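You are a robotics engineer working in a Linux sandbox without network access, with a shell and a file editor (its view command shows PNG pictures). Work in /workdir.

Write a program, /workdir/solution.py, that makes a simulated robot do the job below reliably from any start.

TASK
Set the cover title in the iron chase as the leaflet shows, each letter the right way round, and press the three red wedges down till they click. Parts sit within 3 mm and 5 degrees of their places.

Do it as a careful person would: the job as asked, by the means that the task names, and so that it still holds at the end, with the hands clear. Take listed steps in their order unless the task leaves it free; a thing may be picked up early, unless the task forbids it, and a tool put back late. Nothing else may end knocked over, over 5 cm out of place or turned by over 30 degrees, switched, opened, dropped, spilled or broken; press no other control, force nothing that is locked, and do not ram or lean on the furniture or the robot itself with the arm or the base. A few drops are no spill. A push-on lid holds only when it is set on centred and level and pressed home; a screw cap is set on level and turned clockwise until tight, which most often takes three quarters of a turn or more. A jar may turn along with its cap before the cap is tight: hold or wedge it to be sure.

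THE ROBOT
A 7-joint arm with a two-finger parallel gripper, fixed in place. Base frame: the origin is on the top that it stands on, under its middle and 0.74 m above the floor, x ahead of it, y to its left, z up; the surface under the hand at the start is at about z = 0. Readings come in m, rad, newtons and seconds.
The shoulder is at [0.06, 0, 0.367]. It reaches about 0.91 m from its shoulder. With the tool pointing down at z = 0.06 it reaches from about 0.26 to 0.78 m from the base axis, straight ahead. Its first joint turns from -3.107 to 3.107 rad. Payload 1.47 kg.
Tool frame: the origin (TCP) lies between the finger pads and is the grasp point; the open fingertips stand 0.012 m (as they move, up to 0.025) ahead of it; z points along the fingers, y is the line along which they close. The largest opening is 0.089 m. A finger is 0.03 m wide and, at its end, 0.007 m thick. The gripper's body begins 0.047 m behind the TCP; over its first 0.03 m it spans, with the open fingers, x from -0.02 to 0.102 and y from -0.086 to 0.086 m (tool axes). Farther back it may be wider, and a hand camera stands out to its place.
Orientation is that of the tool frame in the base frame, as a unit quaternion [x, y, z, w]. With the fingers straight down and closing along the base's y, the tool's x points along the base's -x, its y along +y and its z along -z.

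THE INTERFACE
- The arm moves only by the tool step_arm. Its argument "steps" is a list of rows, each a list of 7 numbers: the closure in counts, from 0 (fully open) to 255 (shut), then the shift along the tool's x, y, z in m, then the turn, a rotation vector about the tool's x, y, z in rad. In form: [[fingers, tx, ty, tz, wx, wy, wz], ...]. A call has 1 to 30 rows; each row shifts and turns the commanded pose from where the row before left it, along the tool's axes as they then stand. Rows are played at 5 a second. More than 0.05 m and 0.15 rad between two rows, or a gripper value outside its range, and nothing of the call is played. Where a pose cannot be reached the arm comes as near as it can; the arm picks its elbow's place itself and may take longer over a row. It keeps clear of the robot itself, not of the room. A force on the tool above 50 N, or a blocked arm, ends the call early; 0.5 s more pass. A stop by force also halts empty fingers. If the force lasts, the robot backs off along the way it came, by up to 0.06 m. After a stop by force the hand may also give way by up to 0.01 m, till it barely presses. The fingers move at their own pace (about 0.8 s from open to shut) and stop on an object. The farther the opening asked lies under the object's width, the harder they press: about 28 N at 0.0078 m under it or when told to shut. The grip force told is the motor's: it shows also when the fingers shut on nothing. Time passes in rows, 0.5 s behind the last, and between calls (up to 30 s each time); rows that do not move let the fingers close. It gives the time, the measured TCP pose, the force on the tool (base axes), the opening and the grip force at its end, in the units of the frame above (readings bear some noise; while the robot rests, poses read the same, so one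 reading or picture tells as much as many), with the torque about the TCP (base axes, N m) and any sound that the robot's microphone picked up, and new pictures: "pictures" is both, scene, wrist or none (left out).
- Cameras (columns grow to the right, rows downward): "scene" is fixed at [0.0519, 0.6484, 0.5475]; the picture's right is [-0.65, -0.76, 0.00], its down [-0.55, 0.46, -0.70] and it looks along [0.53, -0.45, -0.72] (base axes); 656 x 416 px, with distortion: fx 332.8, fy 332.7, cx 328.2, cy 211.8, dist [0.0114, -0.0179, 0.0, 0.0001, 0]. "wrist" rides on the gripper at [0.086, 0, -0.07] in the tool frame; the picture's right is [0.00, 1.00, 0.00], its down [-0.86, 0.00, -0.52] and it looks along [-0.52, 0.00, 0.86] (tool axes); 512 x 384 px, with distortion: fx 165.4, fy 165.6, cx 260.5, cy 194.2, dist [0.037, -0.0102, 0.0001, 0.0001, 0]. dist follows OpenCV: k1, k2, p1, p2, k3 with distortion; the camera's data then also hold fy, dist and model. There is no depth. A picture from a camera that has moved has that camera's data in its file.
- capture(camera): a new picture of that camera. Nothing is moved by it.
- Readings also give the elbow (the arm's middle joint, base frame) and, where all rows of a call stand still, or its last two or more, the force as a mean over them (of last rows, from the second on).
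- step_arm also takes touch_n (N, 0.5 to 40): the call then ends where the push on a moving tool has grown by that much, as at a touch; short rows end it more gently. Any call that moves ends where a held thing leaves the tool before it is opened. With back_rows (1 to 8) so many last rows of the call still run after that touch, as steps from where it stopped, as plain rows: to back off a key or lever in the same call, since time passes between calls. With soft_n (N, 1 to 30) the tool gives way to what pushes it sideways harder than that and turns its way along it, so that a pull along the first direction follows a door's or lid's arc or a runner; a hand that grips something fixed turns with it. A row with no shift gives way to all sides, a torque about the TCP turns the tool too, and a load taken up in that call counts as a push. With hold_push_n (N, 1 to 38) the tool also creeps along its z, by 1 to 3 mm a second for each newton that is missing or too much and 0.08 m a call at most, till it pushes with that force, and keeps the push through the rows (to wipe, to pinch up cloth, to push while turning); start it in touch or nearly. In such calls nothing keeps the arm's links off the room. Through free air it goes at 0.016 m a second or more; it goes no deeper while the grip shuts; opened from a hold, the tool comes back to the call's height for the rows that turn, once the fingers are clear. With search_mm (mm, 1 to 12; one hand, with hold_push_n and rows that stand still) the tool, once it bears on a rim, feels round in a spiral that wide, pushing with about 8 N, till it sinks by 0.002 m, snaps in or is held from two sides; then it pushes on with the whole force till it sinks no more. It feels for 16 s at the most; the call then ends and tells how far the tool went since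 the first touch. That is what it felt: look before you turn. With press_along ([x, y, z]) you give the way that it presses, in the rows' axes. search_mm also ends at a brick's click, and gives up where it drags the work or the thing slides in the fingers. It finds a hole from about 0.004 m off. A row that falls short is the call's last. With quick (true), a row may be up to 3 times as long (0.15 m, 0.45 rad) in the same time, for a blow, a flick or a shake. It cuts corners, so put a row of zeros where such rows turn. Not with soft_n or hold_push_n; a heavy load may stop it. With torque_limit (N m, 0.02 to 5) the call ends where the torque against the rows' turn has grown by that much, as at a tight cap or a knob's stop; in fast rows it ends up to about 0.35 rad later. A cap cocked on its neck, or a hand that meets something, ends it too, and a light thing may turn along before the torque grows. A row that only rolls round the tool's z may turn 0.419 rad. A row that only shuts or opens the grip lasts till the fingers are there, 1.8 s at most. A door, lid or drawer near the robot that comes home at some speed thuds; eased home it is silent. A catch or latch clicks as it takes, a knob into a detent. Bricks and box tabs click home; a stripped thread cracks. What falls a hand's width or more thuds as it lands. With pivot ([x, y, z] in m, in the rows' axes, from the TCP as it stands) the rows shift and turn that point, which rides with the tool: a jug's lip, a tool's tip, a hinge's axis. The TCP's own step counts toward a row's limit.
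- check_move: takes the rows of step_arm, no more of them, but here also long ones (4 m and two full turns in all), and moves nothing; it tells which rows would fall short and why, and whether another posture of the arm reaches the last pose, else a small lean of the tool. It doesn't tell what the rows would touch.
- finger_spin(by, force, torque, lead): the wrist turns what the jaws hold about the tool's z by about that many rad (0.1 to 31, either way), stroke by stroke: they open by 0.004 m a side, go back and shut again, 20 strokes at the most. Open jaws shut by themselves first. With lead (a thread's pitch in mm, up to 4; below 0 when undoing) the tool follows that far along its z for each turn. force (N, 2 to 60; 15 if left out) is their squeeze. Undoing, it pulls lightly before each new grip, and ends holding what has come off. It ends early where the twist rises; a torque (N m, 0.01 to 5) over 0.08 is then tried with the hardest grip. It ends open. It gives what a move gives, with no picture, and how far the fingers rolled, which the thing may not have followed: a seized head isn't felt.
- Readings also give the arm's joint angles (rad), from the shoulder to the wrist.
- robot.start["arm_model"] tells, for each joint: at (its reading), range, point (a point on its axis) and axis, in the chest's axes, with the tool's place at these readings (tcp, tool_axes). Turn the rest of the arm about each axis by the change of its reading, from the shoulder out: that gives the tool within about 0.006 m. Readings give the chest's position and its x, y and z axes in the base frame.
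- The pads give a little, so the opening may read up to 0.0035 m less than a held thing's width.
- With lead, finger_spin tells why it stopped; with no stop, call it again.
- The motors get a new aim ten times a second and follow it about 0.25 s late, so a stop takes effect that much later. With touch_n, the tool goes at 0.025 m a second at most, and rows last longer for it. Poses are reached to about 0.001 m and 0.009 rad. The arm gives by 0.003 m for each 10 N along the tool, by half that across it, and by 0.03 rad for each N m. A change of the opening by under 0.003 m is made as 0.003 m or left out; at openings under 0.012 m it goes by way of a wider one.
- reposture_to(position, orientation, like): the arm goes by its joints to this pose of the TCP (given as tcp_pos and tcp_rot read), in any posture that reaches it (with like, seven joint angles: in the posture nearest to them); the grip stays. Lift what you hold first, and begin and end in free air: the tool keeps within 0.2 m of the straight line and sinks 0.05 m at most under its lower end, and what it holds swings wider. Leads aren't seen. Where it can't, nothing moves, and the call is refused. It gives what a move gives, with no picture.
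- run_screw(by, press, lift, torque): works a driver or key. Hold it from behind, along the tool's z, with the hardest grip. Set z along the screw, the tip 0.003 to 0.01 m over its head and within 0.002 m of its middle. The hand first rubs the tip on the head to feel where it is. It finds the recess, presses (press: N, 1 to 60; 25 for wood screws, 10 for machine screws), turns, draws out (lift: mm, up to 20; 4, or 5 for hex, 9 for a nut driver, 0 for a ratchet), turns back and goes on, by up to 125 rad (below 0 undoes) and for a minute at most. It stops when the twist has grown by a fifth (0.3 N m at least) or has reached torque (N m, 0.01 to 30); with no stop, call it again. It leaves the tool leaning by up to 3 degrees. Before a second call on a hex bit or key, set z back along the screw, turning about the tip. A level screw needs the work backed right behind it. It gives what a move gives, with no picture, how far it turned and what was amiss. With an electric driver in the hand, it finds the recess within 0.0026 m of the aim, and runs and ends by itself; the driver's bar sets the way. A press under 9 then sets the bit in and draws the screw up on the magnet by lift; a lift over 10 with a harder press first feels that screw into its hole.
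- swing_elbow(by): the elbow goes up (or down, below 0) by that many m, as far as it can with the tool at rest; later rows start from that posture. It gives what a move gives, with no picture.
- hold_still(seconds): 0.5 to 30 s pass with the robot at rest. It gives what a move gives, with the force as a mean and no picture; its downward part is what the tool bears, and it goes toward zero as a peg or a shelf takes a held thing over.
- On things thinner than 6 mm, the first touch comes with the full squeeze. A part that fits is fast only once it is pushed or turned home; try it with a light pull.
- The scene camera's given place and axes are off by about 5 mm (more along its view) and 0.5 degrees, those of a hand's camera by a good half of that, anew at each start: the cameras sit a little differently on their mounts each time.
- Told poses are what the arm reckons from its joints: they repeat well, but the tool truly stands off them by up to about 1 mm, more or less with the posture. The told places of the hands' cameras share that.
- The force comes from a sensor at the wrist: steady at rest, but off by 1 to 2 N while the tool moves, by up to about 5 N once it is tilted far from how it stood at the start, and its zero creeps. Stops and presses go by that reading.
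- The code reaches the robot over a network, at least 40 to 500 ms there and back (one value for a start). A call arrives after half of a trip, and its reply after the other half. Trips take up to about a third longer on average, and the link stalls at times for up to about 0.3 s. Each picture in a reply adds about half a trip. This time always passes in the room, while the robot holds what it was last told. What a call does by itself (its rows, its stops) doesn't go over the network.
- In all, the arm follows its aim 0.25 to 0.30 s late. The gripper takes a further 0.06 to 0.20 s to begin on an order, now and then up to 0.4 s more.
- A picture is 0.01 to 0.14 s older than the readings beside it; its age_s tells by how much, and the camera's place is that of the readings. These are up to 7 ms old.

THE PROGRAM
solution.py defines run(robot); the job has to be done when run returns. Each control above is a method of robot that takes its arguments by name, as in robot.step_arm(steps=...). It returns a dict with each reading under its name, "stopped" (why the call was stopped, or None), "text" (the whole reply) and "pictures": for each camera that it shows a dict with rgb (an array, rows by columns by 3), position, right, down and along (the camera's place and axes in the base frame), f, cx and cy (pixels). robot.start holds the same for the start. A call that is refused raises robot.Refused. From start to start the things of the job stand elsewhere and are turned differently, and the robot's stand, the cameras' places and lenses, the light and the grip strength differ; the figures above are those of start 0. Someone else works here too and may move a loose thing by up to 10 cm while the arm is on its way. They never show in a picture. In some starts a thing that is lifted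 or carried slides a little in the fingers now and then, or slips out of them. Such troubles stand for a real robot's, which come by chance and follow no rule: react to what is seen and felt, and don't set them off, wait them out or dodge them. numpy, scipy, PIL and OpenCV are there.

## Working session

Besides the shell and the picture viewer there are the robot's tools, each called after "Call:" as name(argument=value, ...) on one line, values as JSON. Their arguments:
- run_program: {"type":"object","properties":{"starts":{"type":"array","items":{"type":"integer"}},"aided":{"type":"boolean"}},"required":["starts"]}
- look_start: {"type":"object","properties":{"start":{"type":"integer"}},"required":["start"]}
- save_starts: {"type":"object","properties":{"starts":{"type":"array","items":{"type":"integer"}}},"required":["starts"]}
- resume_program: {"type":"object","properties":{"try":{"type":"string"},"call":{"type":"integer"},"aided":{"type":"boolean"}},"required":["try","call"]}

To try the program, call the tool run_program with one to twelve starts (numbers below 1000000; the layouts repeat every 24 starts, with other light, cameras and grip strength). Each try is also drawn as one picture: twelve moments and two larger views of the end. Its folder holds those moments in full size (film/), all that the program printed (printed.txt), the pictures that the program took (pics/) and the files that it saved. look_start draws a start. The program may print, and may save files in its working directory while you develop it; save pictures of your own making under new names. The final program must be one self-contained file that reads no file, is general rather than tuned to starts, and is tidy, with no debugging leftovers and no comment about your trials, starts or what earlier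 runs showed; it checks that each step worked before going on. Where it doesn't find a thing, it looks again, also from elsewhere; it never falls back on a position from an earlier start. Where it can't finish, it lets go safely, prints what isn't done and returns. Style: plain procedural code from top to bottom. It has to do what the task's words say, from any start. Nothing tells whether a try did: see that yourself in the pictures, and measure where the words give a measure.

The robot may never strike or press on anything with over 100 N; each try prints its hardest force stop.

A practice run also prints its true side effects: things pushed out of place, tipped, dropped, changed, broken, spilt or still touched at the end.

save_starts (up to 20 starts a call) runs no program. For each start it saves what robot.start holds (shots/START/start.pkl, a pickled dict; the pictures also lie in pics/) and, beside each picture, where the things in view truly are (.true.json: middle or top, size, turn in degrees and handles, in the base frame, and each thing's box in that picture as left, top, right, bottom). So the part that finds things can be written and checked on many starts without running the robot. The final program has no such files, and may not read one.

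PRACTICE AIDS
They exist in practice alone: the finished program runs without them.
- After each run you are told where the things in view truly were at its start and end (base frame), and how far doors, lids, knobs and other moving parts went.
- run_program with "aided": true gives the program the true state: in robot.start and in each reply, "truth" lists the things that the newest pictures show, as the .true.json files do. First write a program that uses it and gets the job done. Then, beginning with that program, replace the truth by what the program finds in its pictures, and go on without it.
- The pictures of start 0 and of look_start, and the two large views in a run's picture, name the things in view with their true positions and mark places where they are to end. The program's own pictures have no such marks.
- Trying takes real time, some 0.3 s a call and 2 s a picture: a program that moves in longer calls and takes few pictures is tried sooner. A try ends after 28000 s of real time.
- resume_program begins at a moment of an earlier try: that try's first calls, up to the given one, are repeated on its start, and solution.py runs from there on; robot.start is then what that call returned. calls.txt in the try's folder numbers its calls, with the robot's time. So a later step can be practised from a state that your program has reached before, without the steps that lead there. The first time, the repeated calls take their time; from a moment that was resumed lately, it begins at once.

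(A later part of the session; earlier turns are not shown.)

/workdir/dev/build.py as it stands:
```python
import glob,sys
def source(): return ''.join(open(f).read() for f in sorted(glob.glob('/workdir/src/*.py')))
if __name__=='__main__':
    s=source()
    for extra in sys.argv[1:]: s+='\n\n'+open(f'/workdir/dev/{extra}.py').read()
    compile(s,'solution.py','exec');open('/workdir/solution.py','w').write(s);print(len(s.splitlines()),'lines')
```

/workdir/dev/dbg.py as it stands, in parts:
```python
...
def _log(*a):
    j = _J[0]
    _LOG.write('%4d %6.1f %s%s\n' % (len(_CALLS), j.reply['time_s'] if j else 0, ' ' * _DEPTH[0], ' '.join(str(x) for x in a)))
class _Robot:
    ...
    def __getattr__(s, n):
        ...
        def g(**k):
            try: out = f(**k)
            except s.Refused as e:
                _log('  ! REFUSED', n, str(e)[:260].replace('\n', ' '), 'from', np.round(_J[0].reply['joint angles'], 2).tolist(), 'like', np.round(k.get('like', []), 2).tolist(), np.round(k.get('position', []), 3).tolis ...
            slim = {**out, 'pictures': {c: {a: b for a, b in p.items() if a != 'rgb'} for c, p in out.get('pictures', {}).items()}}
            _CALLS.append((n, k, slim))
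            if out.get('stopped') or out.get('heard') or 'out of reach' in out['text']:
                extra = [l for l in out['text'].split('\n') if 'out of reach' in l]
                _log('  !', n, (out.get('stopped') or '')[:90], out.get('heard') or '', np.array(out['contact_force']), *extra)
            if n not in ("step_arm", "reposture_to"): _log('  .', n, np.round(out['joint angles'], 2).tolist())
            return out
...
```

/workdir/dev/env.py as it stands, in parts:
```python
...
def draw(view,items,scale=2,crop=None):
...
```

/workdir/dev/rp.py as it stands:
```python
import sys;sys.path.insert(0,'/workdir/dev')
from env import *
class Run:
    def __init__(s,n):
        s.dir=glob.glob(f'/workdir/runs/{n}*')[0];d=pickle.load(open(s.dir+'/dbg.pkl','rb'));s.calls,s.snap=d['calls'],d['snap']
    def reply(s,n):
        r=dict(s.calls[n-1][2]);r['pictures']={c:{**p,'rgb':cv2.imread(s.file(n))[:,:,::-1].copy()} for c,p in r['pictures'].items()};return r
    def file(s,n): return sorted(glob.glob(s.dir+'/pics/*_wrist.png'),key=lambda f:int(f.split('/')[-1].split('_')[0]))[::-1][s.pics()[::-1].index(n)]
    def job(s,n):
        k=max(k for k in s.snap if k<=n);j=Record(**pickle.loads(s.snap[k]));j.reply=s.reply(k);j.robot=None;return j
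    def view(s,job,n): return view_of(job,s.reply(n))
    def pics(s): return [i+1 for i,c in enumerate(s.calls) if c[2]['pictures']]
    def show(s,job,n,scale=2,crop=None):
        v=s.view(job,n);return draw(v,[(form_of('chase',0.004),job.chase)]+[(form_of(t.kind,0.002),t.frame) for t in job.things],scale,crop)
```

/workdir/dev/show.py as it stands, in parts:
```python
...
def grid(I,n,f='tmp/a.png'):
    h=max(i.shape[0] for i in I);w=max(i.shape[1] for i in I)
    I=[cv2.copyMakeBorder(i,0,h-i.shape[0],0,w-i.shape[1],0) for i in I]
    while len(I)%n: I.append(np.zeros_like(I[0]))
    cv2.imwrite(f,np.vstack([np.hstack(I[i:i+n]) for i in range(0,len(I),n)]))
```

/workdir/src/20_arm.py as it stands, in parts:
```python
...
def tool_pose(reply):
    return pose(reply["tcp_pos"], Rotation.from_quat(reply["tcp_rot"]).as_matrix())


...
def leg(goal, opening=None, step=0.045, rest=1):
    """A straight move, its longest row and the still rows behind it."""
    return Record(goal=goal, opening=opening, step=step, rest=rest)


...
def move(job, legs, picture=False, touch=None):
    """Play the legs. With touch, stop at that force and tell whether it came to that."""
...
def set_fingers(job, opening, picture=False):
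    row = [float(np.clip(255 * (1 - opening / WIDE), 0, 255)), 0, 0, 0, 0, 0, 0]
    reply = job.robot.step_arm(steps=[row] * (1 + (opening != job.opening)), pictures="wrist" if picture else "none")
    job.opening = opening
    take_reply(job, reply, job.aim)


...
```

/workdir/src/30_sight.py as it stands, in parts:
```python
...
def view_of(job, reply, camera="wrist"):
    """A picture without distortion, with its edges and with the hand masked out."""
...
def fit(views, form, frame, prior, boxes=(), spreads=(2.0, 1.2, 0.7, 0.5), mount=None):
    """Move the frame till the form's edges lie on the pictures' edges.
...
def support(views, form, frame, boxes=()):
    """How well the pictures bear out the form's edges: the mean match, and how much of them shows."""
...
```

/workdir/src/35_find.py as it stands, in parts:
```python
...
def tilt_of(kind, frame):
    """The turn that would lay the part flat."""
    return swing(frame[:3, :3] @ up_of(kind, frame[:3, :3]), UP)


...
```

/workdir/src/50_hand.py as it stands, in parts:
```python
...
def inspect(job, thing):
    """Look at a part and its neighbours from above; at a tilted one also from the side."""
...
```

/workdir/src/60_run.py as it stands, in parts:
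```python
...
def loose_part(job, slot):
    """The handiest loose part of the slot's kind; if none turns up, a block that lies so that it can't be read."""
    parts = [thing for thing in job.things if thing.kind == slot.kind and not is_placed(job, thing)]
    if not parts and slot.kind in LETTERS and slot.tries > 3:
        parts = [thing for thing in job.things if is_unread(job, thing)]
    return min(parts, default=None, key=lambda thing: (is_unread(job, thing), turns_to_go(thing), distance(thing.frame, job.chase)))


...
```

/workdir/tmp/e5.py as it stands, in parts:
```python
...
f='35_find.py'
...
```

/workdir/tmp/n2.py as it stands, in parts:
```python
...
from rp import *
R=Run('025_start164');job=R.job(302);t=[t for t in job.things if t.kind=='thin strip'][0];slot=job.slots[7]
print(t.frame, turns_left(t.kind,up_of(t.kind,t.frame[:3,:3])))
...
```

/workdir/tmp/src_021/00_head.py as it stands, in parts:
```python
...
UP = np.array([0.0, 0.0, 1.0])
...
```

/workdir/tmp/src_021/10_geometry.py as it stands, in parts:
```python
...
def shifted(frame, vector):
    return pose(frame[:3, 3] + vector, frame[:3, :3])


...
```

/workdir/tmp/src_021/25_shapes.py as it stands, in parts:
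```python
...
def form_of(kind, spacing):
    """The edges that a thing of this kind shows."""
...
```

Call:
run_program(starts=[168,175,176,180,182,187,188,189])

```text
start 168: the program ran to its end; ended at 1804 s after 831 calls; force stops 0; side effects: none; picture: runs/026_start168/film.png
truly, at the start (base frame, m): iron chase middle [0.314, 0.168, 0.014], turned -36.0 degrees; letter n block middle [0.495, 0.469, 0.015], turned 149.0 degrees; letter e block middle [0.203, 0.485, 0.018], turned 32.0 degrees; letter d block middle [0.47, 0.323, 0.018], turned -178.0 degrees; letter r block middle [0.382, 0.324, 0.018], turned -26.0 degrees; letter a block middle [0.403, 0.409, 0.018], turned -113.0 degrees; letter g block middle [0.219, 0.603, 0.018], turned 32.0 degrees; flower block middle [0.329, 0.441, 0.018], turned 68.0 degrees; letter y block middle [0.405, 0.629, 0.018], turned 2.0 degrees; letter r block middle [0.276, 0.608, 0.018], turned -20.0 degrees; letter a block middle [0.164, 0.553, 0.018], turned -27.0 degrees; letter i block middle [0.27, 0.312, 0.018], turned -99.0 degrees; letter d block middle [0.324, 0.652, 0.015], turned 41.0 degrees; flower block middle [0.251, 0.376, 0.018], turned -128.0 degrees; long bar middle [0.455, -0.238, 0.015], turned -170.0 degrees; long bar middle [0.277, -0.041, 0.015], turned 50.0 degrees
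truly, at the end (base frame, m): iron chase middle [0.314, 0.169, 0.014], turned -36.0 degrees; letter n block middle [0.273, 0.234, 0.021], turned -36.0 degrees; letter e block middle [0.289, 0.222, 0.021], turned -36.0 degrees; letter d block middle [0.306, 0.21, 0.021], turned -36.0 degrees; letter r block middle [0.281, 0.182, 0.021], turned -36.0 degrees; letter a block middle [0.341, 0.184, 0.021], turned -36.0 degrees; letter g block middle [0.36, 0.171, 0.021], turned -36.0 degrees; flower block middle [0.341, 0.138, 0.021], turned -36.0 degrees; letter y block middle [0.263, 0.194, 0.021], turned -36.0 degrees; letter r block middle [0.323, 0.197, 0.021], turned -36.0 degrees; letter a block middle [0.299, 0.168, 0.021], turned -36.0 degrees; letter i block middle [0.313, 0.158, 0.021], turned 144.0 degrees; letter d block middle [0.326, 0.148, 0.021], turned -36.0 degrees; flower block middle [0.248, 0.205, 0.021], turned 144.0 degrees; long bar middle [0.281, 0.153, 0.018], turned 144.0 degrees; long bar middle [0.33, 0.22, 0.018], turned -36.0 degrees
The title is set and the wedges have clicked.
cpu 93 mem 329 real 1771 s, sim 1804 s, troubles 6

start 175: the program ran to its end; ended at 2452 s after 1026 calls; force stops 0; side effects: none; picture: runs/026_start175/film.png
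truly, at the start (base frame, m): iron chase middle [0.289, 0.224, 0.014], turned 8.0 degrees; letter n block middle [0.441, 0.405, 0.018], turned 26.0 degrees; letter e block middle [0.192, 0.552, 0.018], turned 67.0 degrees; letter d block middle [0.33, 0.546, 0.018], turned 74.0 degrees; letter r block middle [0.295, 0.657, 0.018], turned 159.0 degrees; letter a block middle [0.341, 0.386, 0.018], turned -2.0 degrees; letter g block middle [0.373, 0.443, 0.018], turned 111.0 degrees; flower block middle [0.385, 0.557, 0.018], turned -170.0 degrees; letter y block middle [0.148, 0.608, 0.018], turned 111.0 degrees; letter r block middle [0.291, 0.393, 0.018], turned -103.0 degrees; letter a block middle [0.208, 0.406, 0.018], turned 53.0 degrees; letter i block middle [0.456, 0.596, 0.018], turned 166.0 degrees; letter d block middle [0.214, 0.677, 0.018], turned 165.0 degrees; flower block middle [0.443, 0.208, 0.018], turned -168.0 degrees; long bar middle [0.201, -0.13, 0.015], turned 88.0 degrees; long bar middle [0.236, 0.064, 0.015], turned 36.0 degrees
truly, at the end (base frame, m): iron chase middle [0.289, 0.225, 0.014], turned 8.0 degrees; letter n block middle [0.214, 0.244, 0.021], turned 8.0 degrees; letter e block middle [0.234, 0.247, 0.021], turned 8.0 degrees; letter d block middle [0.312, 0.219, 0.021], turned 8.0 degrees; letter r block middle [0.256, 0.211, 0.021], turned 8.0 degrees; letter a block middle [0.298, 0.255, 0.021], turned 8.0 degrees; letter g block middle [0.32, 0.259, 0.021], turned 8.0 degrees; flower block middle [0.216, 0.206, 0.021], turned -172.0 degrees; letter y block middle [0.234, 0.208, 0.021], turned 8.0 degrees; letter r block middle [0.275, 0.252, 0.021], turned 8.0 degrees; letter a block middle [0.278, 0.214, 0.021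], turned 8.0 degrees; letter i block middle [0.295, 0.217, 0.021], turned -172.0 degrees; letter d block middle [0.254, 0.25, 0.021], turned 8.0 degrees; flower block middle [0.329, 0.221, 0.021], turned 8.0 degrees; long bar middle [0.276, 0.191, 0.018], turned -172.0 degrees; long bar middle [0.264, 0.274, 0.018], turned 8.0 degrees
The title is set and the wedges have clicked.
cpu 188 mem 386 real 2342 s, sim 2452 s, troubles 6

start 176: the program ran to its end; ended at 1520 s after 735 calls; force stops 0; side effects: none; picture: runs/026_start176/film.png
truly, at the start (base frame, m): iron chase middle [0.3, 0.29, 0.014], turned -90.0 degrees; letter n block middle [0.176, 0.407, 0.018], turned -150.0 degrees; letter e block middle [0.293, 0.526, 0.018], turned 157.0 degrees; letter d block middle [0.409, 0.386, 0.018], turned -102.0 degrees; letter r block middle [0.352, 0.636, 0.018], turned -82.0 degrees; letter a block middle [0.467, 0.598, 0.018], turned 120.0 degrees; letter g block middle [0.158, 0.591, 0.018], turned 173.0 degrees; flower block middle [0.398, 0.221, 0.018], turned -176.0 degrees; letter y block middle [0.339, 0.457, 0.018], turned -121.0 degrees; letter r block middle [0.261, 0.419, 0.018], turned 177.0 degrees; letter a block middle [0.161, 0.485, 0.018], turned 144.0 degrees; letter i block middle [0.388, 0.483, 0.018], turned 14.0 degrees; letter d block middle [0.239, 0.603, 0.018], turned -28.0 degrees; flower block middle [0.358, 0.148, 0.018], turned 108.0 degrees; long bar middle [0.452, 0.097, 0.015], turned 73.0 degrees; long bar middle [0.3, 0.061, 0.015], turned 101.0 degrees
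truly, at the end (base frame, m): iron chase middle [0.3, 0.291, 0.014], turned -90.0 degrees; letter n block middle [0.329, 0.362, 0.021], turned -90.0 degrees; letter e block middle [0.329, 0.342, 0.021], turned -90.0 degrees; letter d block middle [0.329, 0.322, 0.021], turned -90.0 degrees; letter r block middle [0.291, 0.325, 0.021], turned -90.0 degrees; letter a block middle [0.329, 0.278, 0.021], turned -90.0 degrees; letter g block middle [0.329, 0.255, 0.021], turned -90.0 degrees; flower block middle [0.291, 0.365, 0.021], turned 90.0 degrees; letter y block middle [0.291, 0.347, 0.021], turned -90.0 degrees; letter r block middle [0.329, 0.3, 0.021], turned -90.0 degrees; letter a block middle [0.291, 0.303, 0.021], turned -90.0 degrees; letter i block middle [0.291, 0.285, 0.021], turned 90.0 degrees; letter d block middle [0.291, 0.269, 0.021], turned -90.0 degrees; flower block middle [0.291, 0.251, 0.021], turned 90.0 degrees; long bar middle [0.269, 0.308, 0.018], turned 90.0 degrees; long bar middle [0.352, 0.308, 0.018], turned 90.0 degrees
The title is set and the wedges have clicked.
cpu 85 mem 335 real 1557 s, sim 1520 s, troubles 4

start 180: the program ran to its end; ended at 1705 s after 704 calls; force stops 0; side effects: none; picture: runs/026_start180/film.png
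truly, at the start (base frame, m): iron chase middle [0.326, 0.225, 0.014], turned -87.0 degrees; letter n block middle [0.435, 0.651, 0.018], turned 178.0 degrees; letter e block middle [0.444, 0.366, 0.018], turned -7.0 degrees; letter d block middle [0.229, 0.397, 0.018], turned -37.0 degrees; letter r block middle [0.437, 0.43, 0.018], turned 126.0 degrees; letter a block middle [0.145, 0.454, 0.015], turned -105.0 degrees; letter g block middle [0.376, 0.649, 0.018], turned -73.0 degrees; flower block middle [0.355, 0.564, 0.018], turned 149.0 degrees; letter y block middle [0.198, 0.329, 0.018], turned -59.0 degrees; letter r block middle [0.292, 0.409, 0.018], turned 130.0 degrees; letter a block middle [0.355, 0.487, 0.018], turned 52.0 degrees; letter i block middle [0.339, 0.376, 0.018], turned -41.0 degrees; letter d block middle [0.181, 0.566, 0.018], turned -158.0 degrees; flower block middle [0.311, 0.687, 0.018], turned 0.0 degrees; long bar middle [0.42, 0.02, 0.015], turned -87.0 degrees; long bar middle [0.333, -0.024, 0.015], turned -70.0 degrees
truly, at the end (base frame, m): iron chase middle [0.327, 0.226, 0.014], turned -87.0 degrees; letter n block middle [0.351, 0.299, 0.021], turned -87.0 degrees; letter e block middle [0.352, 0.279, 0.021], turned -87.0 degrees; letter d block middle [0.318, 0.204, 0.021], turned -87.0 degrees; letter r block middle [0.315, 0.26, 0.021], turned -87.0 degrees; letter a block middle [0.316, 0.238, 0.021], turned -87.0 degrees; letter g block middle [0.357, 0.192, 0.021], turned -87.0 degrees; flower block middle [0.313, 0.3, 0.021], turned 93.0 degrees; letter y block middle [0.314, 0.282, 0.021], turned -87.0 degrees; letter r block middle [0.355, 0.237, 0.021], turned -87.0 degrees; letter a block middle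 [0.356, 0.215, 0.021], turned -87.0 degrees; letter i block middle [0.317, 0.22, 0.021], turned -87.0 degrees; letter d block middle [0.353, 0.259, 0.021], turned -87.0 degrees; flower block middle [0.319, 0.186, 0.021], turned -87.0 degrees; long bar middle [0.377, 0.247, 0.018], turned -87.0 degrees; long bar middle [0.294, 0.242, 0.018], turned 93.0 degrees
The title is set and the wedges have clicked.
cpu 116 mem 336 real 1707 s, sim 1705 s, troubles 3

start 182: the program ran to its end; ended at 1803 s after 853 calls; force stops 0; side effects: none; picture: runs/026_start182/film.png
truly, at the start (base frame, m): iron chase middle [0.288, 0.299, 0.014], turned -4.0 degrees; letter n block middle [0.341, 0.476, 0.018], turned -58.0 degrees; letter e block middle [0.407, 0.168, 0.018], turned -124.0 degrees; letter d block middle [0.144, 0.384, 0.015], turned 46.0 degrees; letter r block middle [0.345, 0.715, 0.018], turned -118.0 degrees; letter a block middle [0.17, 0.711, 0.018], turned 154.0 degrees; letter g block middle [0.32, 0.649, 0.018], turned 179.0 degrees; flower block middle [0.428, 0.365, 0.018], turned 70.0 degrees; letter y block middle [0.282, 0.705, 0.018], turned -26.0 degrees; letter r block middle [0.161, 0.477, 0.018], turned -12.0 degrees; letter a block middle [0.279, 0.503, 0.018], turned -84.0 degrees; letter i block middle [0.418, 0.31, 0.018], turned -24.0 degrees; letter d block middle [0.216, 0.42, 0.018], turned -42.0 degrees; flower block middle [0.183, 0.651, 0.018], turned 61.0 degrees; long bar middle [0.453, -0.005, 0.015], turned -24.0 degrees; long bar middle [0.341, 0.067, 0.015], turned 89.0 degrees
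truly, at the end (base frame, m): iron chase middle [0.289, 0.299, 0.014], turned -3.0 degrees; letter n block middle [0.219, 0.331, 0.021], turned 177.0 degrees; letter e block middle [0.239, 0.33, 0.021], turned -3.0 degrees; letter d block middle [0.31, 0.288, 0.021], turned -3.0 degrees; letter r block middle [0.254, 0.291, 0.021], turned -3.0 degrees; letter a block middle [0.303, 0.327, 0.021], turned -3.0 degrees; letter g block middle [0.326, 0.325, 0.021], turned -3.0 degrees; flower block middle [0.213, 0.294, 0.021], turned -3.0 degrees; letter y block middle [0.232, 0.293, 0.021], turned -3.0 degrees; letter r block middle [0.281, 0.328, 0.021], turned -3.0 degrees; letter a block middle [0.276, 0.29, 0.021], turned -3.0 degrees; letter i block middle [0.293, 0.289, 0.021], turned -3.0 degrees; letter d block middle [0.259, 0.329, 0.021], turned -3.0 degrees; flower block middle [0.328, 0.287, 0.021], turned 177.0 degrees; long bar middle [0.269, 0.268, 0.018], turned 177.0 degrees; long bar middle [0.274, 0.351, 0.018], turned -3.0 degrees
The title is set and the wedges have clicked.
cpu 95 mem 335 real 1793 s, sim 1803 s, troubles 6

start 187: the program ran to its end; ended at 2176 s after 879 calls; force stops 0; side effects: none; picture: runs/026_start187/film.png
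truly, at the start (base frame, m): iron chase middle [0.34, -0.3, 0.014], turned -180.0 degrees; letter n block middle [0.577, -0.386, 0.018], turned 174.0 degrees; letter e block middle [0.658, -0.405, 0.018], turned 11.0 degrees; letter d block middle [0.561, -0.32, 0.018], turned -106.0 degrees; letter r block middle [0.457, -0.176, 0.018], turned -157.0 degrees; letter a block middle [0.392, -0.162, 0.018], turned -73.0 degrees; letter g block middle [0.75, -0.342, 0.018], turned -139.0 degrees; flower block middle [0.304, -0.464, 0.018], turned 55.0 degrees; letter y block middle [0.667, -0.475, 0.018], turned -65.0 degrees; letter r block middle [0.749, -0.186, 0.018], turned -173.0 degrees; letter a block middle [0.697, -0.361, 0.018], turned 90.0 degrees; letter i block middle [0.592, -0.478, 0.018], turned 131.0 degrees; letter d block middle [0.66, -0.147, 0.016], turned 19.0 degrees; flower block middle [0.708, -0.282, 0.018], turned -141.0 degrees; long bar middle [-0.09, -0.418, 0.015], turned 108.0 degrees; long bar middle [0.022, -0.468, 0.015], turned 88.0 degrees
truly, at the end (base frame, m): iron chase middle [0.341, -0.3, 0.014], turned -180.0 degrees; letter n block middle [0.412, -0.329, 0.021], turned 180.0 degrees; letter e block middle [0.392, -0.329, 0.021], turned 180.0 degrees; letter d block middle [0.319, -0.291, 0.021], turned 180.0 degrees; letter r block middle [0.375, -0.291, 0.021], turned 180.0 degrees; letter a block middle [0.328, -0.329, 0.021], turned 180.0 degrees; letter g block middle [0.305, -0.329, 0.021], turned 180.0 degrees; flower block middle [0.416, -0.291, 0.021], turned 0.0 degrees; letter y block middle [0.397, -0.291, 0.021], turned 180.0 degrees; letter r block middle [0.35, -0.329, 0.021], turned 180.0 degrees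; letter a block middle [0.353, -0.291, 0.021], turned 180.0 degrees; letter i block middle [0.336, -0.291, 0.021], turned 180.0 degrees; letter d block middle [0.372, -0.329, 0.021], turned 180.0 degrees; flower block middle [0.301, -0.291, 0.021], turned 0.0 degrees; long bar middle [0.358, -0.352, 0.018], turned 180.0 degrees; long bar middle [0.358, -0.269, 0.018], turned 180.0 degrees
The title is set and the wedges have clicked.
cpu 113 mem 372 real 2099 s, sim 2175 s, troubles 4

start 188: the program ran to its end; ended at 762 s after 400 calls; force stops 0; side effects: none; picture: runs/026_start188/film.png
truly, at the start (base frame, m): iron chase middle [0.3, 0.29, 0.014], turned -90.0 degrees; letter n block middle [0.156, 0.626, 0.018], turned 69.0 degrees; letter e block middle [0.168, 0.327, 0.018], turned 18.0 degrees; letter d block middle [0.412, 0.456, 0.018], turned -175.0 degrees; letter r block middle [0.344, 0.511, 0.018], turned -12.0 degrees; letter a block middle [0.459, 0.291, 0.018], turned -69.0 degrees; letter g block middle [0.33, 0.629, 0.018], turned -173.0 degrees; flower block middle [0.431, 0.203, 0.018], turned -116.0 degrees; letter y block middle [0.415, 0.597, 0.018], turned 62.0 degrees; letter r block middle [0.278, 0.471, 0.018], turned 62.0 degrees; letter a block middle [0.145, 0.438, 0.015], turned 121.0 degrees; letter i block middle [0.43, 0.403, 0.018], turned 127.0 degrees; letter d block middle [0.139, 0.526, 0.012], turned -5.0 degrees; flower block middle [0.197, 0.443, 0.018], turned -111.0 degrees; long bar middle [0.386, -0.024, 0.015], turned 172.0 degrees; long bar middle [0.31, 0.07, 0.015], turned -92.0 degrees
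truly, at the end (base frame, m): iron chase middle [0.3, 0.29, 0.014], turned -90.0 degrees; letter n block middle [0.329, 0.362, 0.021], turned 90.0 degrees; letter e block middle [0.329, 0.342, 0.021], turned -90.0 degrees; letter d block middle [0.329, 0.321, 0.021], turned -90.0 degrees; letter r block middle [0.344, 0.511, 0.018], turned -12.0 degrees; letter a block middle [0.329, 0.277, 0.021], turned -90.0 degrees; letter g block middle [0.329, 0.254, 0.021], turned -90.0 degrees; flower block middle [0.424, 0.197, 0.018], turned -111.0 degrees; letter y block middle [0.415, 0.597, 0.018], turned 62.0 degrees; letter r block middle [0.329, 0.3, 0.021], turned -90.0 degrees; letter a block middle [0.144, 0.438, 0.015], turned 121.0 degrees; letter i block middle [0.43, 0.403, 0.018], turned 127.0 degrees; letter d block middle [0.139, 0.526, 0.012], turned -5.0 degrees; flower block middle [0.197, 0.443, 0.018], turned -111.0 degrees; long bar middle [0.386, -0.024, 0.015], turned 172.0 degrees; long bar middle [0.351, 0.306, 0.018], turned -90.0 degrees
Stopped: the thin strip could not be got into its place.
Not done: the thin strip is not seen in its place; a flower block is not seen in its place; the letter Y is not seen in its place; the letter R is not seen in its place; the letter A is not seen in its place; the letter I is not seen in its place; the letter D is not seen in its place; a flower block is not seen in its place; the long bar is not seen in its place; the side bar is not seen in its place; the short wedge is not seen in its place; the short wedge is not seen in its place; the long wedge is not seen in its place.
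cpu 60 mem 332 real 678 s, sim 762 s, troubles 23

start 189: the program ran to its end; ended at 1674 s after 723 calls; force stops 0; side effects: none; picture: runs/026_start189/film.png
truly, at the start (base frame, m): iron chase middle [0.368, -0.04, 0.014], turned -136.0 degrees; letter n block middle [0.514, -0.035, 0.018], turned 128.0 degrees; letter e block middle [0.49, -0.126, 0.018], turned -174.0 degrees; letter d block middle [0.613, 0.094, 0.018], turned 110.0 degrees; letter r block middle [0.466, 0.27, 0.015], turned 139.0 degrees; letter a block middle [0.554, 0.05, 0.018], turned -146.0 degrees; letter g block middle [0.44, 0.133, 0.018], turned 16.0 degrees; flower block middle [0.405, -0.201, 0.018], turned -158.0 degrees; letter y block middle [0.554, -0.064, 0.018], turned -149.0 degrees; letter r block middle [0.452, 0.222, 0.018], turned 135.0 degrees; letter a block middle [0.539, 0.286, 0.018], turned 11.0 degrees; letter i block middle [0.527, 0.213, 0.018], turned 107.0 degrees; letter d block middle [0.62, 0.308, 0.018], turned 28.0 degrees; flower block middle [0.706, 0.242, 0.018], turned -87.0 degrees; long bar middle [0.257, -0.421, 0.014], turned -176.0 degrees; long bar middle [0.218, -0.201, 0.015], turned -137.0 degrees
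truly, at the end (base frame, m): iron chase middle [0.369, -0.04, 0.014], turned -136.0 degrees; letter n block middle [0.441, -0.01, 0.021], turned 44.0 degrees; letter e block middle [0.426, -0.024, 0.021], turned -136.0 degrees; letter d block middle [0.412, -0.039, 0.021], turned -136.0 degrees; letter r block middle [0.388, -0.009, 0.021], turned -136.0 degrees; letter a block middle [0.38, -0.069, 0.021], turned -136.0 degrees; letter g block middle [0.364, -0.085, 0.021], turned -136.0 degrees; flower block middle [0.416, 0.019, 0.021], turned -136.0 degrees; letter y block middle [0.403, 0.006, 0.021], turned -136.0 degrees; letter r block middle [0.396, -0.054, 0.021], turned -136.0 degrees; letter a block middle [0.371, -0.025, 0.021], turned -136.0 degrees; letter i block middle [0.359, -0.037, 0.021], turned 44.0 degrees; letter d block middle [0.347, -0.048, 0.021], turned -136.0 degrees; flower block middle [0.334, -0.061, 0.021], turned -136.0 degrees; long bar middle [0.36, -0.005, 0.018], turned -136.0 degrees; long bar middle [0.417, -0.064, 0.018], turned 44.0 degrees
The title is set and the wedges have clicked.
cpu 320 mem 374 real 1871 s, sim 1674 s, troubles 4
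```

```bash
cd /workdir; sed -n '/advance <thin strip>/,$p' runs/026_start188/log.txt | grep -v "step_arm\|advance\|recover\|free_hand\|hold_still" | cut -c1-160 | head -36
```

```text
 228  497.8  inspect [thin strip [507.8 -47.1   4.2] up[-0.0  1.0  0.0] m0.86 r0.00]
 230  501.4   refresh [ 0.6  1.5 -0.6] [ 7.0 -0.1 -1.8]
 230  501.4   forget [side bar [383.9  29.6  14.9] m0.78 r0.00]
 230  501.4   scan for ['side bar'] found [side bar [399.3 101.7  14.8] m0.77 r0.00]
 230  501.4  stage [thin strip [507.3 -46.4   5.7] up[-0.0  1.0 -0.1] m0.86 r0.00] <thin strip>
 233  507.6    refresh [-0.5 -1.0  0.3] [-0.9  0.1  1.2]
 236  511.5    refresh [ 0.0 -0.4  0.1] [-0.7 -0.0  0.0]
 239  519.7    took: opening 17.9 width 18.0 q [-0.1  0.5  0.0  2.2 -0.0  0.6 -1.4]
 239  519.7   put_down
 242  525.6    in hand [-0.6 -0.1  0.5] [-0.3  0.6 -0.3]
 243  530.3    lowered: off [ 0.7 -0.3  0.5] [ 0.1 -0.2  0.1] q [ 0.6  0.6  0.0  2.2 -0.0  0.4 -0.9]
 245  534.2  inspect [thin strip [439.7 288.4  10.0] up[-0.0  1.0  0.0] m0.86 r0.00]
 247  537.1   chase [0.2 0.6 0.0] [0.0 0.0 0.2] match 0.74
 247  537.1   refresh [-0.2  0.0 -0.3] [ 0.0 -0.3 -0.0]
 247  537.1  stage [thin strip [439.4 288.2  10.0] up[-0.0  1.0 -0.0] m0.86 r0.00] <thin strip>
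 250  543.0    refresh [-0.0  0.0  0.1] [-0.0  0.1  0.0]
 253  550.6    took: opening 17.9 width 18.0 q [ 0.4  0.4  0.1  2.4  1.3  0.5 -2.4]
 253  550.6   put_down
 257  557.5    in hand [ 1.0 -0.1  1.1] [-0.1  0.8 -0.0]
 258  563.0    lowered: off [-0.2 -0.5  0.2] [0.2 0.1 0.1] q [ 1.0  1.1 -0.0  1.1 -0.5  1.8 -0.5]
 260  566.8  inspect [thin strip [439.4 289.4  70.3] up[-1.0 -0.0  0.0] m0.86 r0.00]
 262  570.7   chase [ 0.4 -0.4  0.0] [-0.0  0.0 -0.5] match 0.77
 262  570.7    forget [thin strip [439.4 289.4  70.3] up[-1.0 -0.0  0.0] m0.86 r0.00]
 262  570.7    TROUBLE in refresh : the thin strip is not where it was
 263  572.1  look_round
 269  580.6    chase [-0.5  0.6  0.0] [-0.0 -0.0  0.4] match 0.75
 269  580.6   form lo[ 1.3 -0.3  0.3] E[-0.1 -0.1  1.3] D[ 0.1 -0.4  1.9] R[ 0.3 -0.5  1.2] A[ 0.6 -0.8  1.1] G[ 1.7 -0.8  1.4] (6)
 269  580.6   scan for ['thin strip'] found [thin strip [482.2 223.5   9.9] up[-0.0  1.0 -0.1] m0.83 r0.00]
 269  580.6   scan_chase 0s found
 269  580.6  inspect [thin strip [482.2 223.5   9.9] up[-0.0  1.0 -0.1] m0.83 r0.00]
 274  589.0   refresh [-0.2  0.4 -0.4] [ 2.3 -0.0 -0.1]
 274  589.0  stage [thin strip [482.6 223.7  10.4] up[-0.0  1.0 -0.1] m0.83 r0.00] <thin strip>
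 277  594.5    refresh [ 0.1  0.1 -0.0] [1.3 0.0 0.2]
 279  599.9      TROUBLE in check_hold : the thin strip is not in the grip as it should be
 282  604.9  look_round
 290  620.3   scan_chase 0s found
```

```bash
cd /workdir && for s in 168 175 176 180 182 187 189; do echo "== $s"; grep "DROP\|found \[\|TROUBLE\|survey_again\|scan_chase [1-9]" runs/026_start$s/log.txt | grep -v "on purpose" | sed 's/ m0\...//; s/  */ /g; s/scan for .* found/found/' | cut -d' ' -f2,4- | cut -c1-135; done
```

```text
== 168
165 TROUBLE in refresh : the letter R is not where it was
172 found [R [344.8 400.1 17.7] r0.87]
181 DROP [R [335.8 367.2 70.6] up[0.3 0.1 1.0] r0.85] 
190 found [R [374.9 349.6 17.6] up[-1.0 0.0 0.0] r0.00]
275 DROP [thin strip [422.8 116.8 73.6] up[-0.2 0.2 0.9] r0.00] 
284 found [thin strip [421.9 111.4 10.5] up[-0.0 1.0 0.0] r0.00]
552 DROP [D [292.4 289.0 71.9] up[-0.1 -0.2 1.0] r0.88] 
561 found [D [350.5 333.3 16.7] up[-1.0 0.0 -0.0] r0.00]
649 DROP [* [346.6 135.3 73.9] up[-0.0 -0.5 0.9] r0.95] over chase
658 found [* [340.0 131.2 20.7] r0.91]
707 DROP [side bar [441.8 -52.8 57.3] up[-0.2 0.1 1.0] r0.00] 
716 found [side bar [423.4 -51.6 15.0] r0.00]
== 175
119 DROP [N [232.6 256.5 72.8] up[-0.3 -0.0 1.0] r0.87] over chase
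128 found [N [238.1 210.0 24.0] up[-0.0 1.0 0.0] r0.00]
230 found [* [431.3 502.1 17.5] r0.81]
237 DROP [D [250.8 229.3 72.8] up[-0.2 -0.2 1.0] r0.93] over chase
246 found [D [284.9 190.5 20.5] up[-0.0 0.0 -1.0] r0.00]
420 DROP [* [261.6 292.0 77.1] up[-0.4 -0.3 0.9] r0.95] 
429 found [* [171.5 328.0 13.1] up[-1.0 0.0 0.0] r0.50]
514 DROP [A [261.0 192.4 72.4] up[-0.1 -0.3 1.0] r0.92] over chase
523 found [A [176.1 321.5 17.3] up[-0.0 0.0 -1.0] r0.00]
523 scan_chase 34s found [* [213.1 172.1 26.9] up[-0.8 0.0 -0.6] r0.00]
541 survey_again
573 found [A [254.7 185.1 28.9] up[ 0.0 -1.0 0.3] r0.00] [* [171.1 328.0 12.8] up[-1.0 0.0 0.0] m0.71 r0.28]
650 DROP [I [436.9 483.2 69.5] up[0.1 0.2 1.0] r0.89] 
659 found [I [421.7 452.7 17.6] r0.92]
727 survey_again
759 found [* [170.9 327.9 13.0] up[-1.0 -0.0 -0.0] r0.00]
898 DROP [short wedge [411.9 -49.6 71.1] up[ 0.5 -0.0 0.9] r0.00] 
907 found [short wedge [437.6 11.5 16.0] up[-0.0 -0.0 -1.0] r0.00]
== 176
114 DROP [E [281.3 477.0 71.2] up[-0.0 0.2 1.0] r0.77] 
123 found [E [285.3 450.8 17.7] r0.77]
220 DROP [A [253.9 372.1 74.1] up[-0.1 0.5 0.9] r0.90] 
229 found [A [285.9 346.3 20.6] up[-1.0 -0.0 0.0] r0.00]
323 DROP [G [302.1 241.2 71.8] up[ 0.0 -0.3 0.9] r0.86] over chase
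332 found [G [307.7 231.4 20.8] r0.87]
474 DROP [A [299.2 424.2 74.3] up[-0.3 0.3 0.9] r0.91] 
483 found [A [287.4 413.9 17.8] r0.87]
== 180
159 DROP [D [293.6 322.7 71.6] r0.94] 
168 scan_chase 39s found
309 DROP [* [354.3 544.4 71.0] r0.95] 
318 found [D [245.2 435.3 17.5] r0.78] [* [355.7 543.9 17.6] m0.63 r0.90]
483 DROP [* [287.7 385.2 70.8] r0.94] 
492 found [* [301.8 373.6 13.4] up[-1.0 -0.0 -0.1] r0.00]
== 182
56 found [short wedge [408.6 -76.9 15.8] r0.00]
181 DROP [A [298.8 479.1 69.9] up[ 0.1 -0.1 1.0] r0.89] 
190 found [A [310.1 446.4 17.5] up[-1.0 -0.0 0.0] r0.19]
353 DROP [Y [221.8 398.0 70.9] r0.90] 
362 found [Y [240.8 412.7 17.9] r0.91]
527 DROP [* [170.3 623.7 71.2] r0.78] 
536 found [* [103.0 536.9 7.2] up[-1.0 0.0 -0.0] r0.67]
544 TROUBLE in take : stopped in row 10: the held thing left the tool; the commanded pose is now the measured one
551 found [* [102.4 527.9 7.2] up[-1.0 0.0 -0.0] r0.00]
616 DROP [long bar [286.9 262.4 79.7] up[-0.1 -0.3 1.0] r0.00] over chase
625 found [long bar [291.0 264.7 16.6] up[ 0.0 1.0 -0.0] r0.00]
750 DROP [short wedge [348.5 -56.6 67.5] r0.00] 
759 found [short wedge [351.9 -60.1 15.9] r0.00]
== 187
64 DROP [long bar [ 370.2 -337.9 71.9] up[0.2 0.0 1.0] r0.00] over chase
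73 found [long bar [ 368.5 -347.7 22.8] up[-0.1 1.0 -0.1] r0.00]
193 DROP [D [ 382.5 -322.8 70.2] up[ 0.2 -0.3 0.9] r0.93] over chase
202 found [long bar [ 486.6 -207.1 13.5] up[-0.0 1.0 -0.0] r0.00] [D [ 356.4 -308.2 19.6] up[ 1.0 -0.0 0.0] m0.79 r0.00]
283 found [R [ 450.3 -161.0 17.4] r0.84]
371 found [side bar [ 159.0 -325.0 15.0] r0.00]
477 survey_again
509 found [A [ 696.7 -360.2 17.6] r0.91]
629 DROP [* [ 519.8 -296.6 71.2] up[-0.0 -0.2 1.0] r0.92] 
638 found [* [ 518.6 -292.3 17.6] r0.91]
758 DROP [short wedge [ 347.3 -249.3 69.5] up[0.3 0.0 1.0] r0.00] over chase
767 found [short wedge [ 349.6 -251.6 25.0] up[ 0.3 -0.1 1.0] r0.00]
== 189
178 TROUBLE in refresh : the letter A is not where it was
185 found [A [522.1 124.7 17.4] r0.94]
194 DROP [A [400.9 -35.6 69.8] r0.92] over chase
203 scan_chase 148s found [R [406.0 -35.3 40.5] up[-0.0 0.0 -1.0] r0.00]
317 DROP [Y [390.4 28.5 71.2] up[ 0.1 -0.2 1.0] r0.92] over chase
326 found [Y [377.0 1.7 20.6] r0.84]
326 scan_chase 66s found
369 survey_again
401 found [R [464.3 271.1 15.8] up[-0.4 -0.0 0.9] r0.59]
494 DROP [D [542.3 264.2 76.2] up[-0.5 0.0 0.9] r0.89] 
503 found [D [507.1 268.5 16.6] up[-1.0 -0.0 0.0] r0.00]
```

```bash
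cd /workdir && export OMP_NUM_THREADS=1 OPENBLAS_NUM_THREADS=1 && cat > tmp/n3.py <<'E'
import sys;sys.path.insert(0,'/workdir/dev')
from rp import *
for name,a,b in (('026_start188',253,263),('025_start164',293,303)):
    R=Run(name);print(name)
    for n in range(a,b):
        c=R.calls[n-1];r=c[2];T=tool_pose(r)
        print(n,c[0],len(c[1].get('steps',[])),'p',T[:3,3]*1e3,'z',T[:3,2],'F',np.array(r['contact_force']),'op %.1f'%(r['opening']*1e3),(r['stopped'] or '')[:30],r.get('heard'))
R=Run('026_start188');ims=[]
for n in [257,262,274,277]:
    job=R.job(n);im=draw(R.view(job,n),[],1.25);cv2.putText(im,str(n),(5,20),0,.7,(255,0,0),2);ims.append(im)
grid(ims,2)
E
python tmp/n3.py; awk '$1>=279 && $1<330' runs/026_start188/log.txt | grep -v "advance\|recover\|free_hand\|hold_still" | cut -c1-150 | head -24
```

```text
026_start188
253 step_arm 8 p [441.5 230.4  81.7] z [-0.02  0.5  -0.87] F [ 0.   0.2 -0.5] op 17.9  None
254 reposture_to 0 p [441.9 273.1 163.8] z [ 0.01 -0.26 -0.97] F [-0.9  0.3 -0.3] op 17.9  None
255 reposture_to 0 p [438.9 316.9 216.7] z [ 0.02 -0.87 -0.5 ] F [ 0.   0.  -0.7] op 17.9  None
256 reposture_to 0 p [439.6 316.8 186.3] z [ 0.02 -0.87 -0.5 ] F [-0.4 -0.1 -0.1] op 17.9  None
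257 step_arm 1 p [439.6 316.7 186.6] z [ 0.03 -0.87 -0.5 ] F [-0.2  0.2 -0.1] op 17.9  None
258 step_arm 24 p [438.9 318.7 129.5] z [ 0.02 -0.87 -0.49] F [-0.4  0.1  0.6] op 17.9 stopped in row 24: the force o None
259 step_arm 2 p [438.9 318.7 129.5] z [ 0.02 -0.87 -0.49] F [-0.5  0.1 -0.2] op 31.9  None
260 step_arm 9 p [439.4 318.8 186.2] z [ 0.01 -0.87 -0.49] F [-0.4 -0.1 -0.3] op 31.9  None
261 reposture_to 0 p [441.1 204.  214.6] z [ 0.  0. -1.] F [-0.8  0.5 -0.4] op 31.9  None
262 step_arm 2 p [441.5 204.2 215. ] z [ 0.  0. -1.] F [-0.6  0.4 -0.5] op 88.9  None
025_start164
293 step_arm 8 p [399.6 132.1  82. ] z [ 0.4  -0.3  -0.86] F [-0.2  0.7 -0.1] op 18.0  None
294 reposture_to 0 p [300.5 444.3 216.4] z [-0.8   0.32 -0.5 ] F [-0.2  0.4  0.4] op 18.0  None
295 reposture_to 0 p [300.5 444.3 187. ] z [-0.8   0.32 -0.5 ] F [0.1 0.6 0.4] op 18.0  None
296 step_arm 1 p [300.3 444.1 187. ] z [-0.8   0.32 -0.5 ] F [-0.5  0.6  0.4] op 18.0  None
297 step_arm 30 p [300.7 444.3  83.4] z [-0.81  0.32 -0.5 ] F [-0.5  0.4  0.7] op 18.0  None
298 step_arm 3 p [300.8 444.2  83.4] z [-0.81  0.32 -0.5 ] F [-0.4  0.6  1.1] op 18.0 stopped in row 3: the force on None
299 step_arm 2 p [300.8 444.2  83.4] z [-0.81  0.32 -0.5 ] F [-0.1  0.6  0.5] op 32.8  None
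300 step_arm 13 p [300.4 443.9 186.6] z [-0.81  0.31 -0.5 ] F [-0.1  0.7  0.5] op 32.8  None
301 reposture_to 0 p [353.6 422.3 214.4] z [-0.  0. -1.] F [0.  0.8 0.4] op 32.8  None
302 step_arm 2 p [353.7 422.4 214.5] z [-0.  0. -1.] F [0.1 0.8 0.1] op 88.8  None
 279  599.9      TROUBLE in check_hold : the thin strip is not in the grip as it should be
 282  604.9  look_round
 290  620.3   scan_chase 0s found
 290  620.3  inspect [thin strip [482.6 223.6  10.5] up[-0.0  1.0 -0.1] m0.83 r0.00]
 294  624.4   refresh [-0.1 -2.8 -5.7] [-3.1 -0.3 -1.2]
 294  624.4  stage [thin strip [488.5 223.9   8.4] up[-0.0  1.0 -0.1] m0.83 r0.00] <thin strip>
 294  624.4    TROUBLE in pick : there is no way to grip the thin strip
 295  626.5  inspect [thin strip [488.5 223.9   8.4] up[-0.0  1.0 -0.1] m0.83 r0.00]
 299  630.9   refresh [ 0.0 -1.6 -0.1] [-9.5 -1.3  0.3]
 299  630.9  stage [thin strip [488.8 223.9   6.8] up[-0.0  1.0  0.1] m0.83 r0.00] <thin strip>
 299  630.9    TROUBLE in pick : there is no way to grip the thin strip
 300  633.0  inspect [thin strip [488.8 223.9   6.8] up[-0.0  1.0  0.1] m0.83 r0.00]
 304  637.5   refresh [ 0.2  1.1 -0.2] [ 0.4 -0.1  0.4]
 304  637.5  stage [thin strip [489.0 223.7   7.9] up[-0.0  1.0  0.1] m0.83 r0.00] <thin strip>
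 304  637.5    TROUBLE in pick : there is no way to grip the thin strip
 305  639.4  inspect [thin strip [489.0 223.7   7.9] up[-0.0  1.0  0.1] m0.83 r0.00]
 309  643.9   refresh [ 0.0 -0.2  0.1] [-0.0  0.1  0.2]
 309  643.9  stage [thin strip [488.9 223.7   7.6] up[-0.0  1.0  0.1] m0.83 r0.00] <thin strip>
 309  643.9    TROUBLE in pick : there is no way to grip the thin strip
 310  645.8  inspect [thin strip [488.9 223.7   7.6] up[-0.0  1.0  0.1] m0.83 r0.00]
 314  650.3   refresh [-0.1  0.2  0.0] [-0.2  0.0  0.2]
 314  650.3  stage [thin strip [488.9 223.7   7.8] up[-0.0  1.0  0.1] m0.83 r0.00] <thin strip>
 314  650.3    TROUBLE in pick : there is no way to grip the thin strip
 315  652.2  inspect [thin strip [488.9 223.7   7.8] up[-0.0  1.0  0.1] m0.83 r0.00]
```

View /workdir/tmp/a.png

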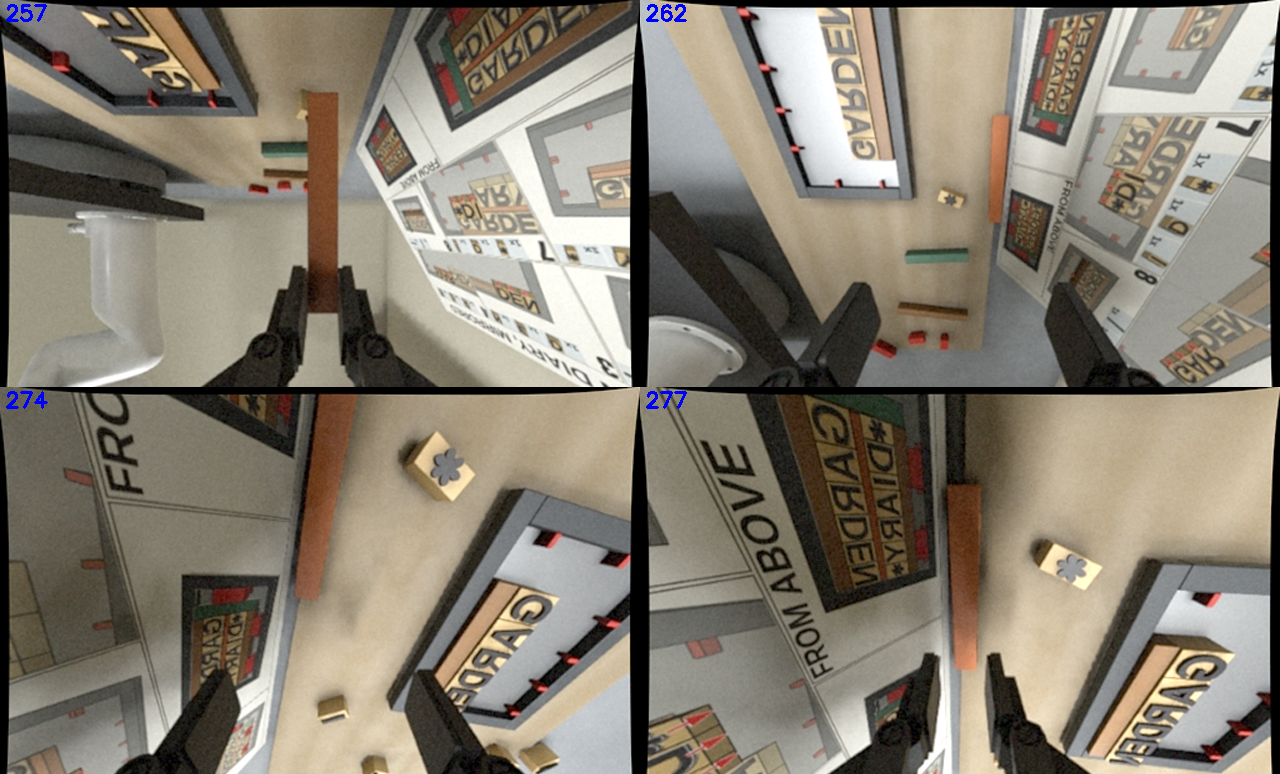

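```bash
cd /workdir && cat > dev/exp5.py <<'E'
RESUME=('026_start188', 245)
class _Done(BaseException): pass
def _tilt(job, t, tag):
    v = view_of(job, job.reply); f = fit([v], form_of(t.kind, 0.002), t.frame, lambda fr: (np.r_[0, 0, t.frame[2, 3] - fr[2, 3], 0, 0, 0], np.diag([1e4, 1e4, 1e6, 10, 10, 10])))
    _log(tag, 'match %.2f' % support([v], form_of(t.kind, 0.002), f)[0], 'at', f[:3, 3] * 1e3, 'tilt deg', np.degrees(tilt_of(t.kind, f)), 'F', np.array(job.reply['contact_force']), 'tool', job.tool[:3, 3] * 1e3, np.degrees(np.arcsin(job.tool[2, 2])))
_let_go0 = let_go
def let_go(job, opening):
    t = job.held
    if abs(t.frame[2, 0]) < 0.9: return _let_go0(job, opening)
    _log('believed tilt', np.degrees(tilt_of(t.kind, t.frame)))
    set_fingers(job, 0.0, True); _tilt(job, t, 'touching')
    _let_go0(job, opening)
    set_fingers(job, opening, True); _tilt(job, t, 'released')
    job.robot.hold_still(seconds=2)
    move(job, [leg(shifted(job.aim, 0.03 * UP), step=0.006)], picture=True); _tilt(job, t, 'risen')
    _STOP.append(1)
_STOP = []
_advance0 = advance
def advance(job, slot):
    if _STOP:
        t = loose_part(job, slot); inspect(job, t); raise _Done
    return _advance0(job, slot)
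_run1 = run
def run(robot):
    try: _run1(robot)
    except _Done: pass
_recover0 = recover
def recover(job):
    if _STOP: raise _Done
    _recover0(job)
E
python dev/build.py dbg exp5
```

```text
2124 lines
```

Call:
resume_program(try="026_start188", call=245)

```text
start 188: the program ran to its end; ended at 576 s after 21 calls; force stops 0; side effects: none; picture: runs/027_start188/film.png
truly, at the start (base frame, m): iron chase middle [0.3, 0.29, 0.014], turned -90.0 degrees; letter n block middle [0.156, 0.626, 0.018], turned 69.0 degrees; letter e block middle [0.168, 0.327, 0.018], turned 18.0 degrees; letter d block middle [0.412, 0.456, 0.018], turned -175.0 degrees; letter r block middle [0.344, 0.511, 0.018], turned -12.0 degrees; letter a block middle [0.459, 0.291, 0.018], turned -69.0 degrees; letter g block middle [0.33, 0.629, 0.018], turned -173.0 degrees; flower block middle [0.431, 0.203, 0.018], turned -116.0 degrees; letter y block middle [0.415, 0.597, 0.018], turned 62.0 degrees; letter r block middle [0.278, 0.471, 0.018], turned 62.0 degrees; letter a block middle [0.145, 0.438, 0.015], turned 121.0 degrees; letter i block middle [0.43, 0.403, 0.018], turned 127.0 degrees; letter d block middle [0.139, 0.526, 0.012], turned -5.0 degrees; flower block middle [0.197, 0.443, 0.018], turned -111.0 degrees; long bar middle [0.386, -0.024, 0.015], turned 172.0 degrees; long bar middle [0.31, 0.07, 0.015], turned -92.0 degrees
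truly, at the end (base frame, m): iron chase middle [0.3, 0.29, 0.014], turned -90.0 degrees; letter n block middle [0.329, 0.362, 0.021], turned 90.0 degrees; letter e block middle [0.329, 0.342, 0.021], turned -90.0 degrees; letter d block middle [0.329, 0.321, 0.021], turned -90.0 degrees; letter r block middle [0.344, 0.511, 0.018], turned -12.0 degrees; letter a block middle [0.329, 0.277, 0.021], turned -90.0 degrees; letter g block middle [0.329, 0.254, 0.021], turned -90.0 degrees; flower block middle [0.431, 0.203, 0.018], turned -116.0 degrees; letter y block middle [0.415, 0.597, 0.018], turned 62.0 degrees; letter r block middle [0.329, 0.3, 0.021], turned -90.0 degrees; letter a block middle [0.144, 0.438, 0.015], turned 121.0 degrees; letter i block middle [0.43, 0.403, 0.018], turned 127.0 degrees; letter d block middle [0.139, 0.526, 0.012], turned -5.0 degrees; flower block middle [0.197, 0.443, 0.018], turned -111.0 degrees; long bar middle [0.386, -0.024, 0.015], turned 172.0 degrees; long bar middle [0.351, 0.306, 0.018], turned -90.0 degrees
cpu 3 mem 132 real 719 s, sim 576 s, troubles 0
```

```bash
cd /workdir && cut -c1-190 runs/027_start188/log.txt
```

```text
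   0  534.2 advance <thin strip>
   0  534.2  inspect [thin strip [439.7 288.4  10.0] up[-0.0  1.0  0.0] m0.86 r0.00]
   2  537.0   chase [0.3 0.8 0.0] [0.0 0.0 0.1] match 0.73
   2  537.0   refresh [-0.4  0.0 -0.2] [ 0.0 -0.3 -0.0]
   2  537.0  stage [thin strip [439.5 288.0  10.0] up[-0.0  1.0 -0.0] m0.86 r0.00] <thin strip>
   5  542.7    refresh [-0.0  0.0 -0.0] [-0.0  0.1  0.0]
   8  550.5    took: opening 17.9 width 18.0 q [ 0.4  0.4  0.1  2.4  1.3  0.5 -2.4]
   8  550.5   put_down
  12  557.4    in hand [ 1.1 -0.2  1.4] [-0.1  0.8 -0.1]
  13  557.4       ! step_arm stopped in row 23: the force on the tool changed by as much as was asked; the commanded po  [-0.8 -0.2  0.7]
  13  562.9    lowered: off [-0.4 -0.4  0.2] [0.2 0.3 0.1] q [ 1.0  1.1 -0.0  1.1 -0.5  1.8 -0.5]
  13  562.9    believed tilt [-0.2 -0.3  0.0]
  14  563.7    touching match 0.80 at [439.6 289.2  70.4] tilt deg [-0.2 -0.2  0.0] F [-0.5 -0.1  0.4] tool [439.0 318.8 129.5] -29.326272174734356
  16  566.1    released match 0.81 at [440.1 288.7  70.5] tilt deg [-1.0 -0.0  0.0] F [-0.4 -0.3 -0.5] tool [439.2 318.7 129.4] -29.182327495905344
  17  566.1      . hold_still [0.98, 1.1, -0.01, 1.13, -0.55, 1.84, -0.5]
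  18  570.7    risen match 0.80 at [440.2 287.3  70.5] tilt deg [-2.1 -0.1  0.0] F [-0.4  0.0 -0.4] tool [438.8 318.2 159.5] -29.182327495905344
  19  572.4 inspect [thin strip [439.3 289.6  70.3] up[-1.0 -0.0  0.0] m0.86 r0.00]
  21  576.3  chase [ 0.3 -0.2  0.0] [-0.0  0.0 -0.4] match 0.77
  21  576.3  refresh [-0.0 -1.2  0.3] [0.2 0.0 0.0]
  21  576.3 END lo[ 1.4 -0.1  0.1] N[-1.2 -0.1  0.8] E[-0.7  0.1  0.1] D[-0.4 -0.2  1.0] R[0.2 0.0 0.2] A[ 0.1 -0.1  0.3] G[ 1.3 -0.1  0.3] [False, False, False]
```

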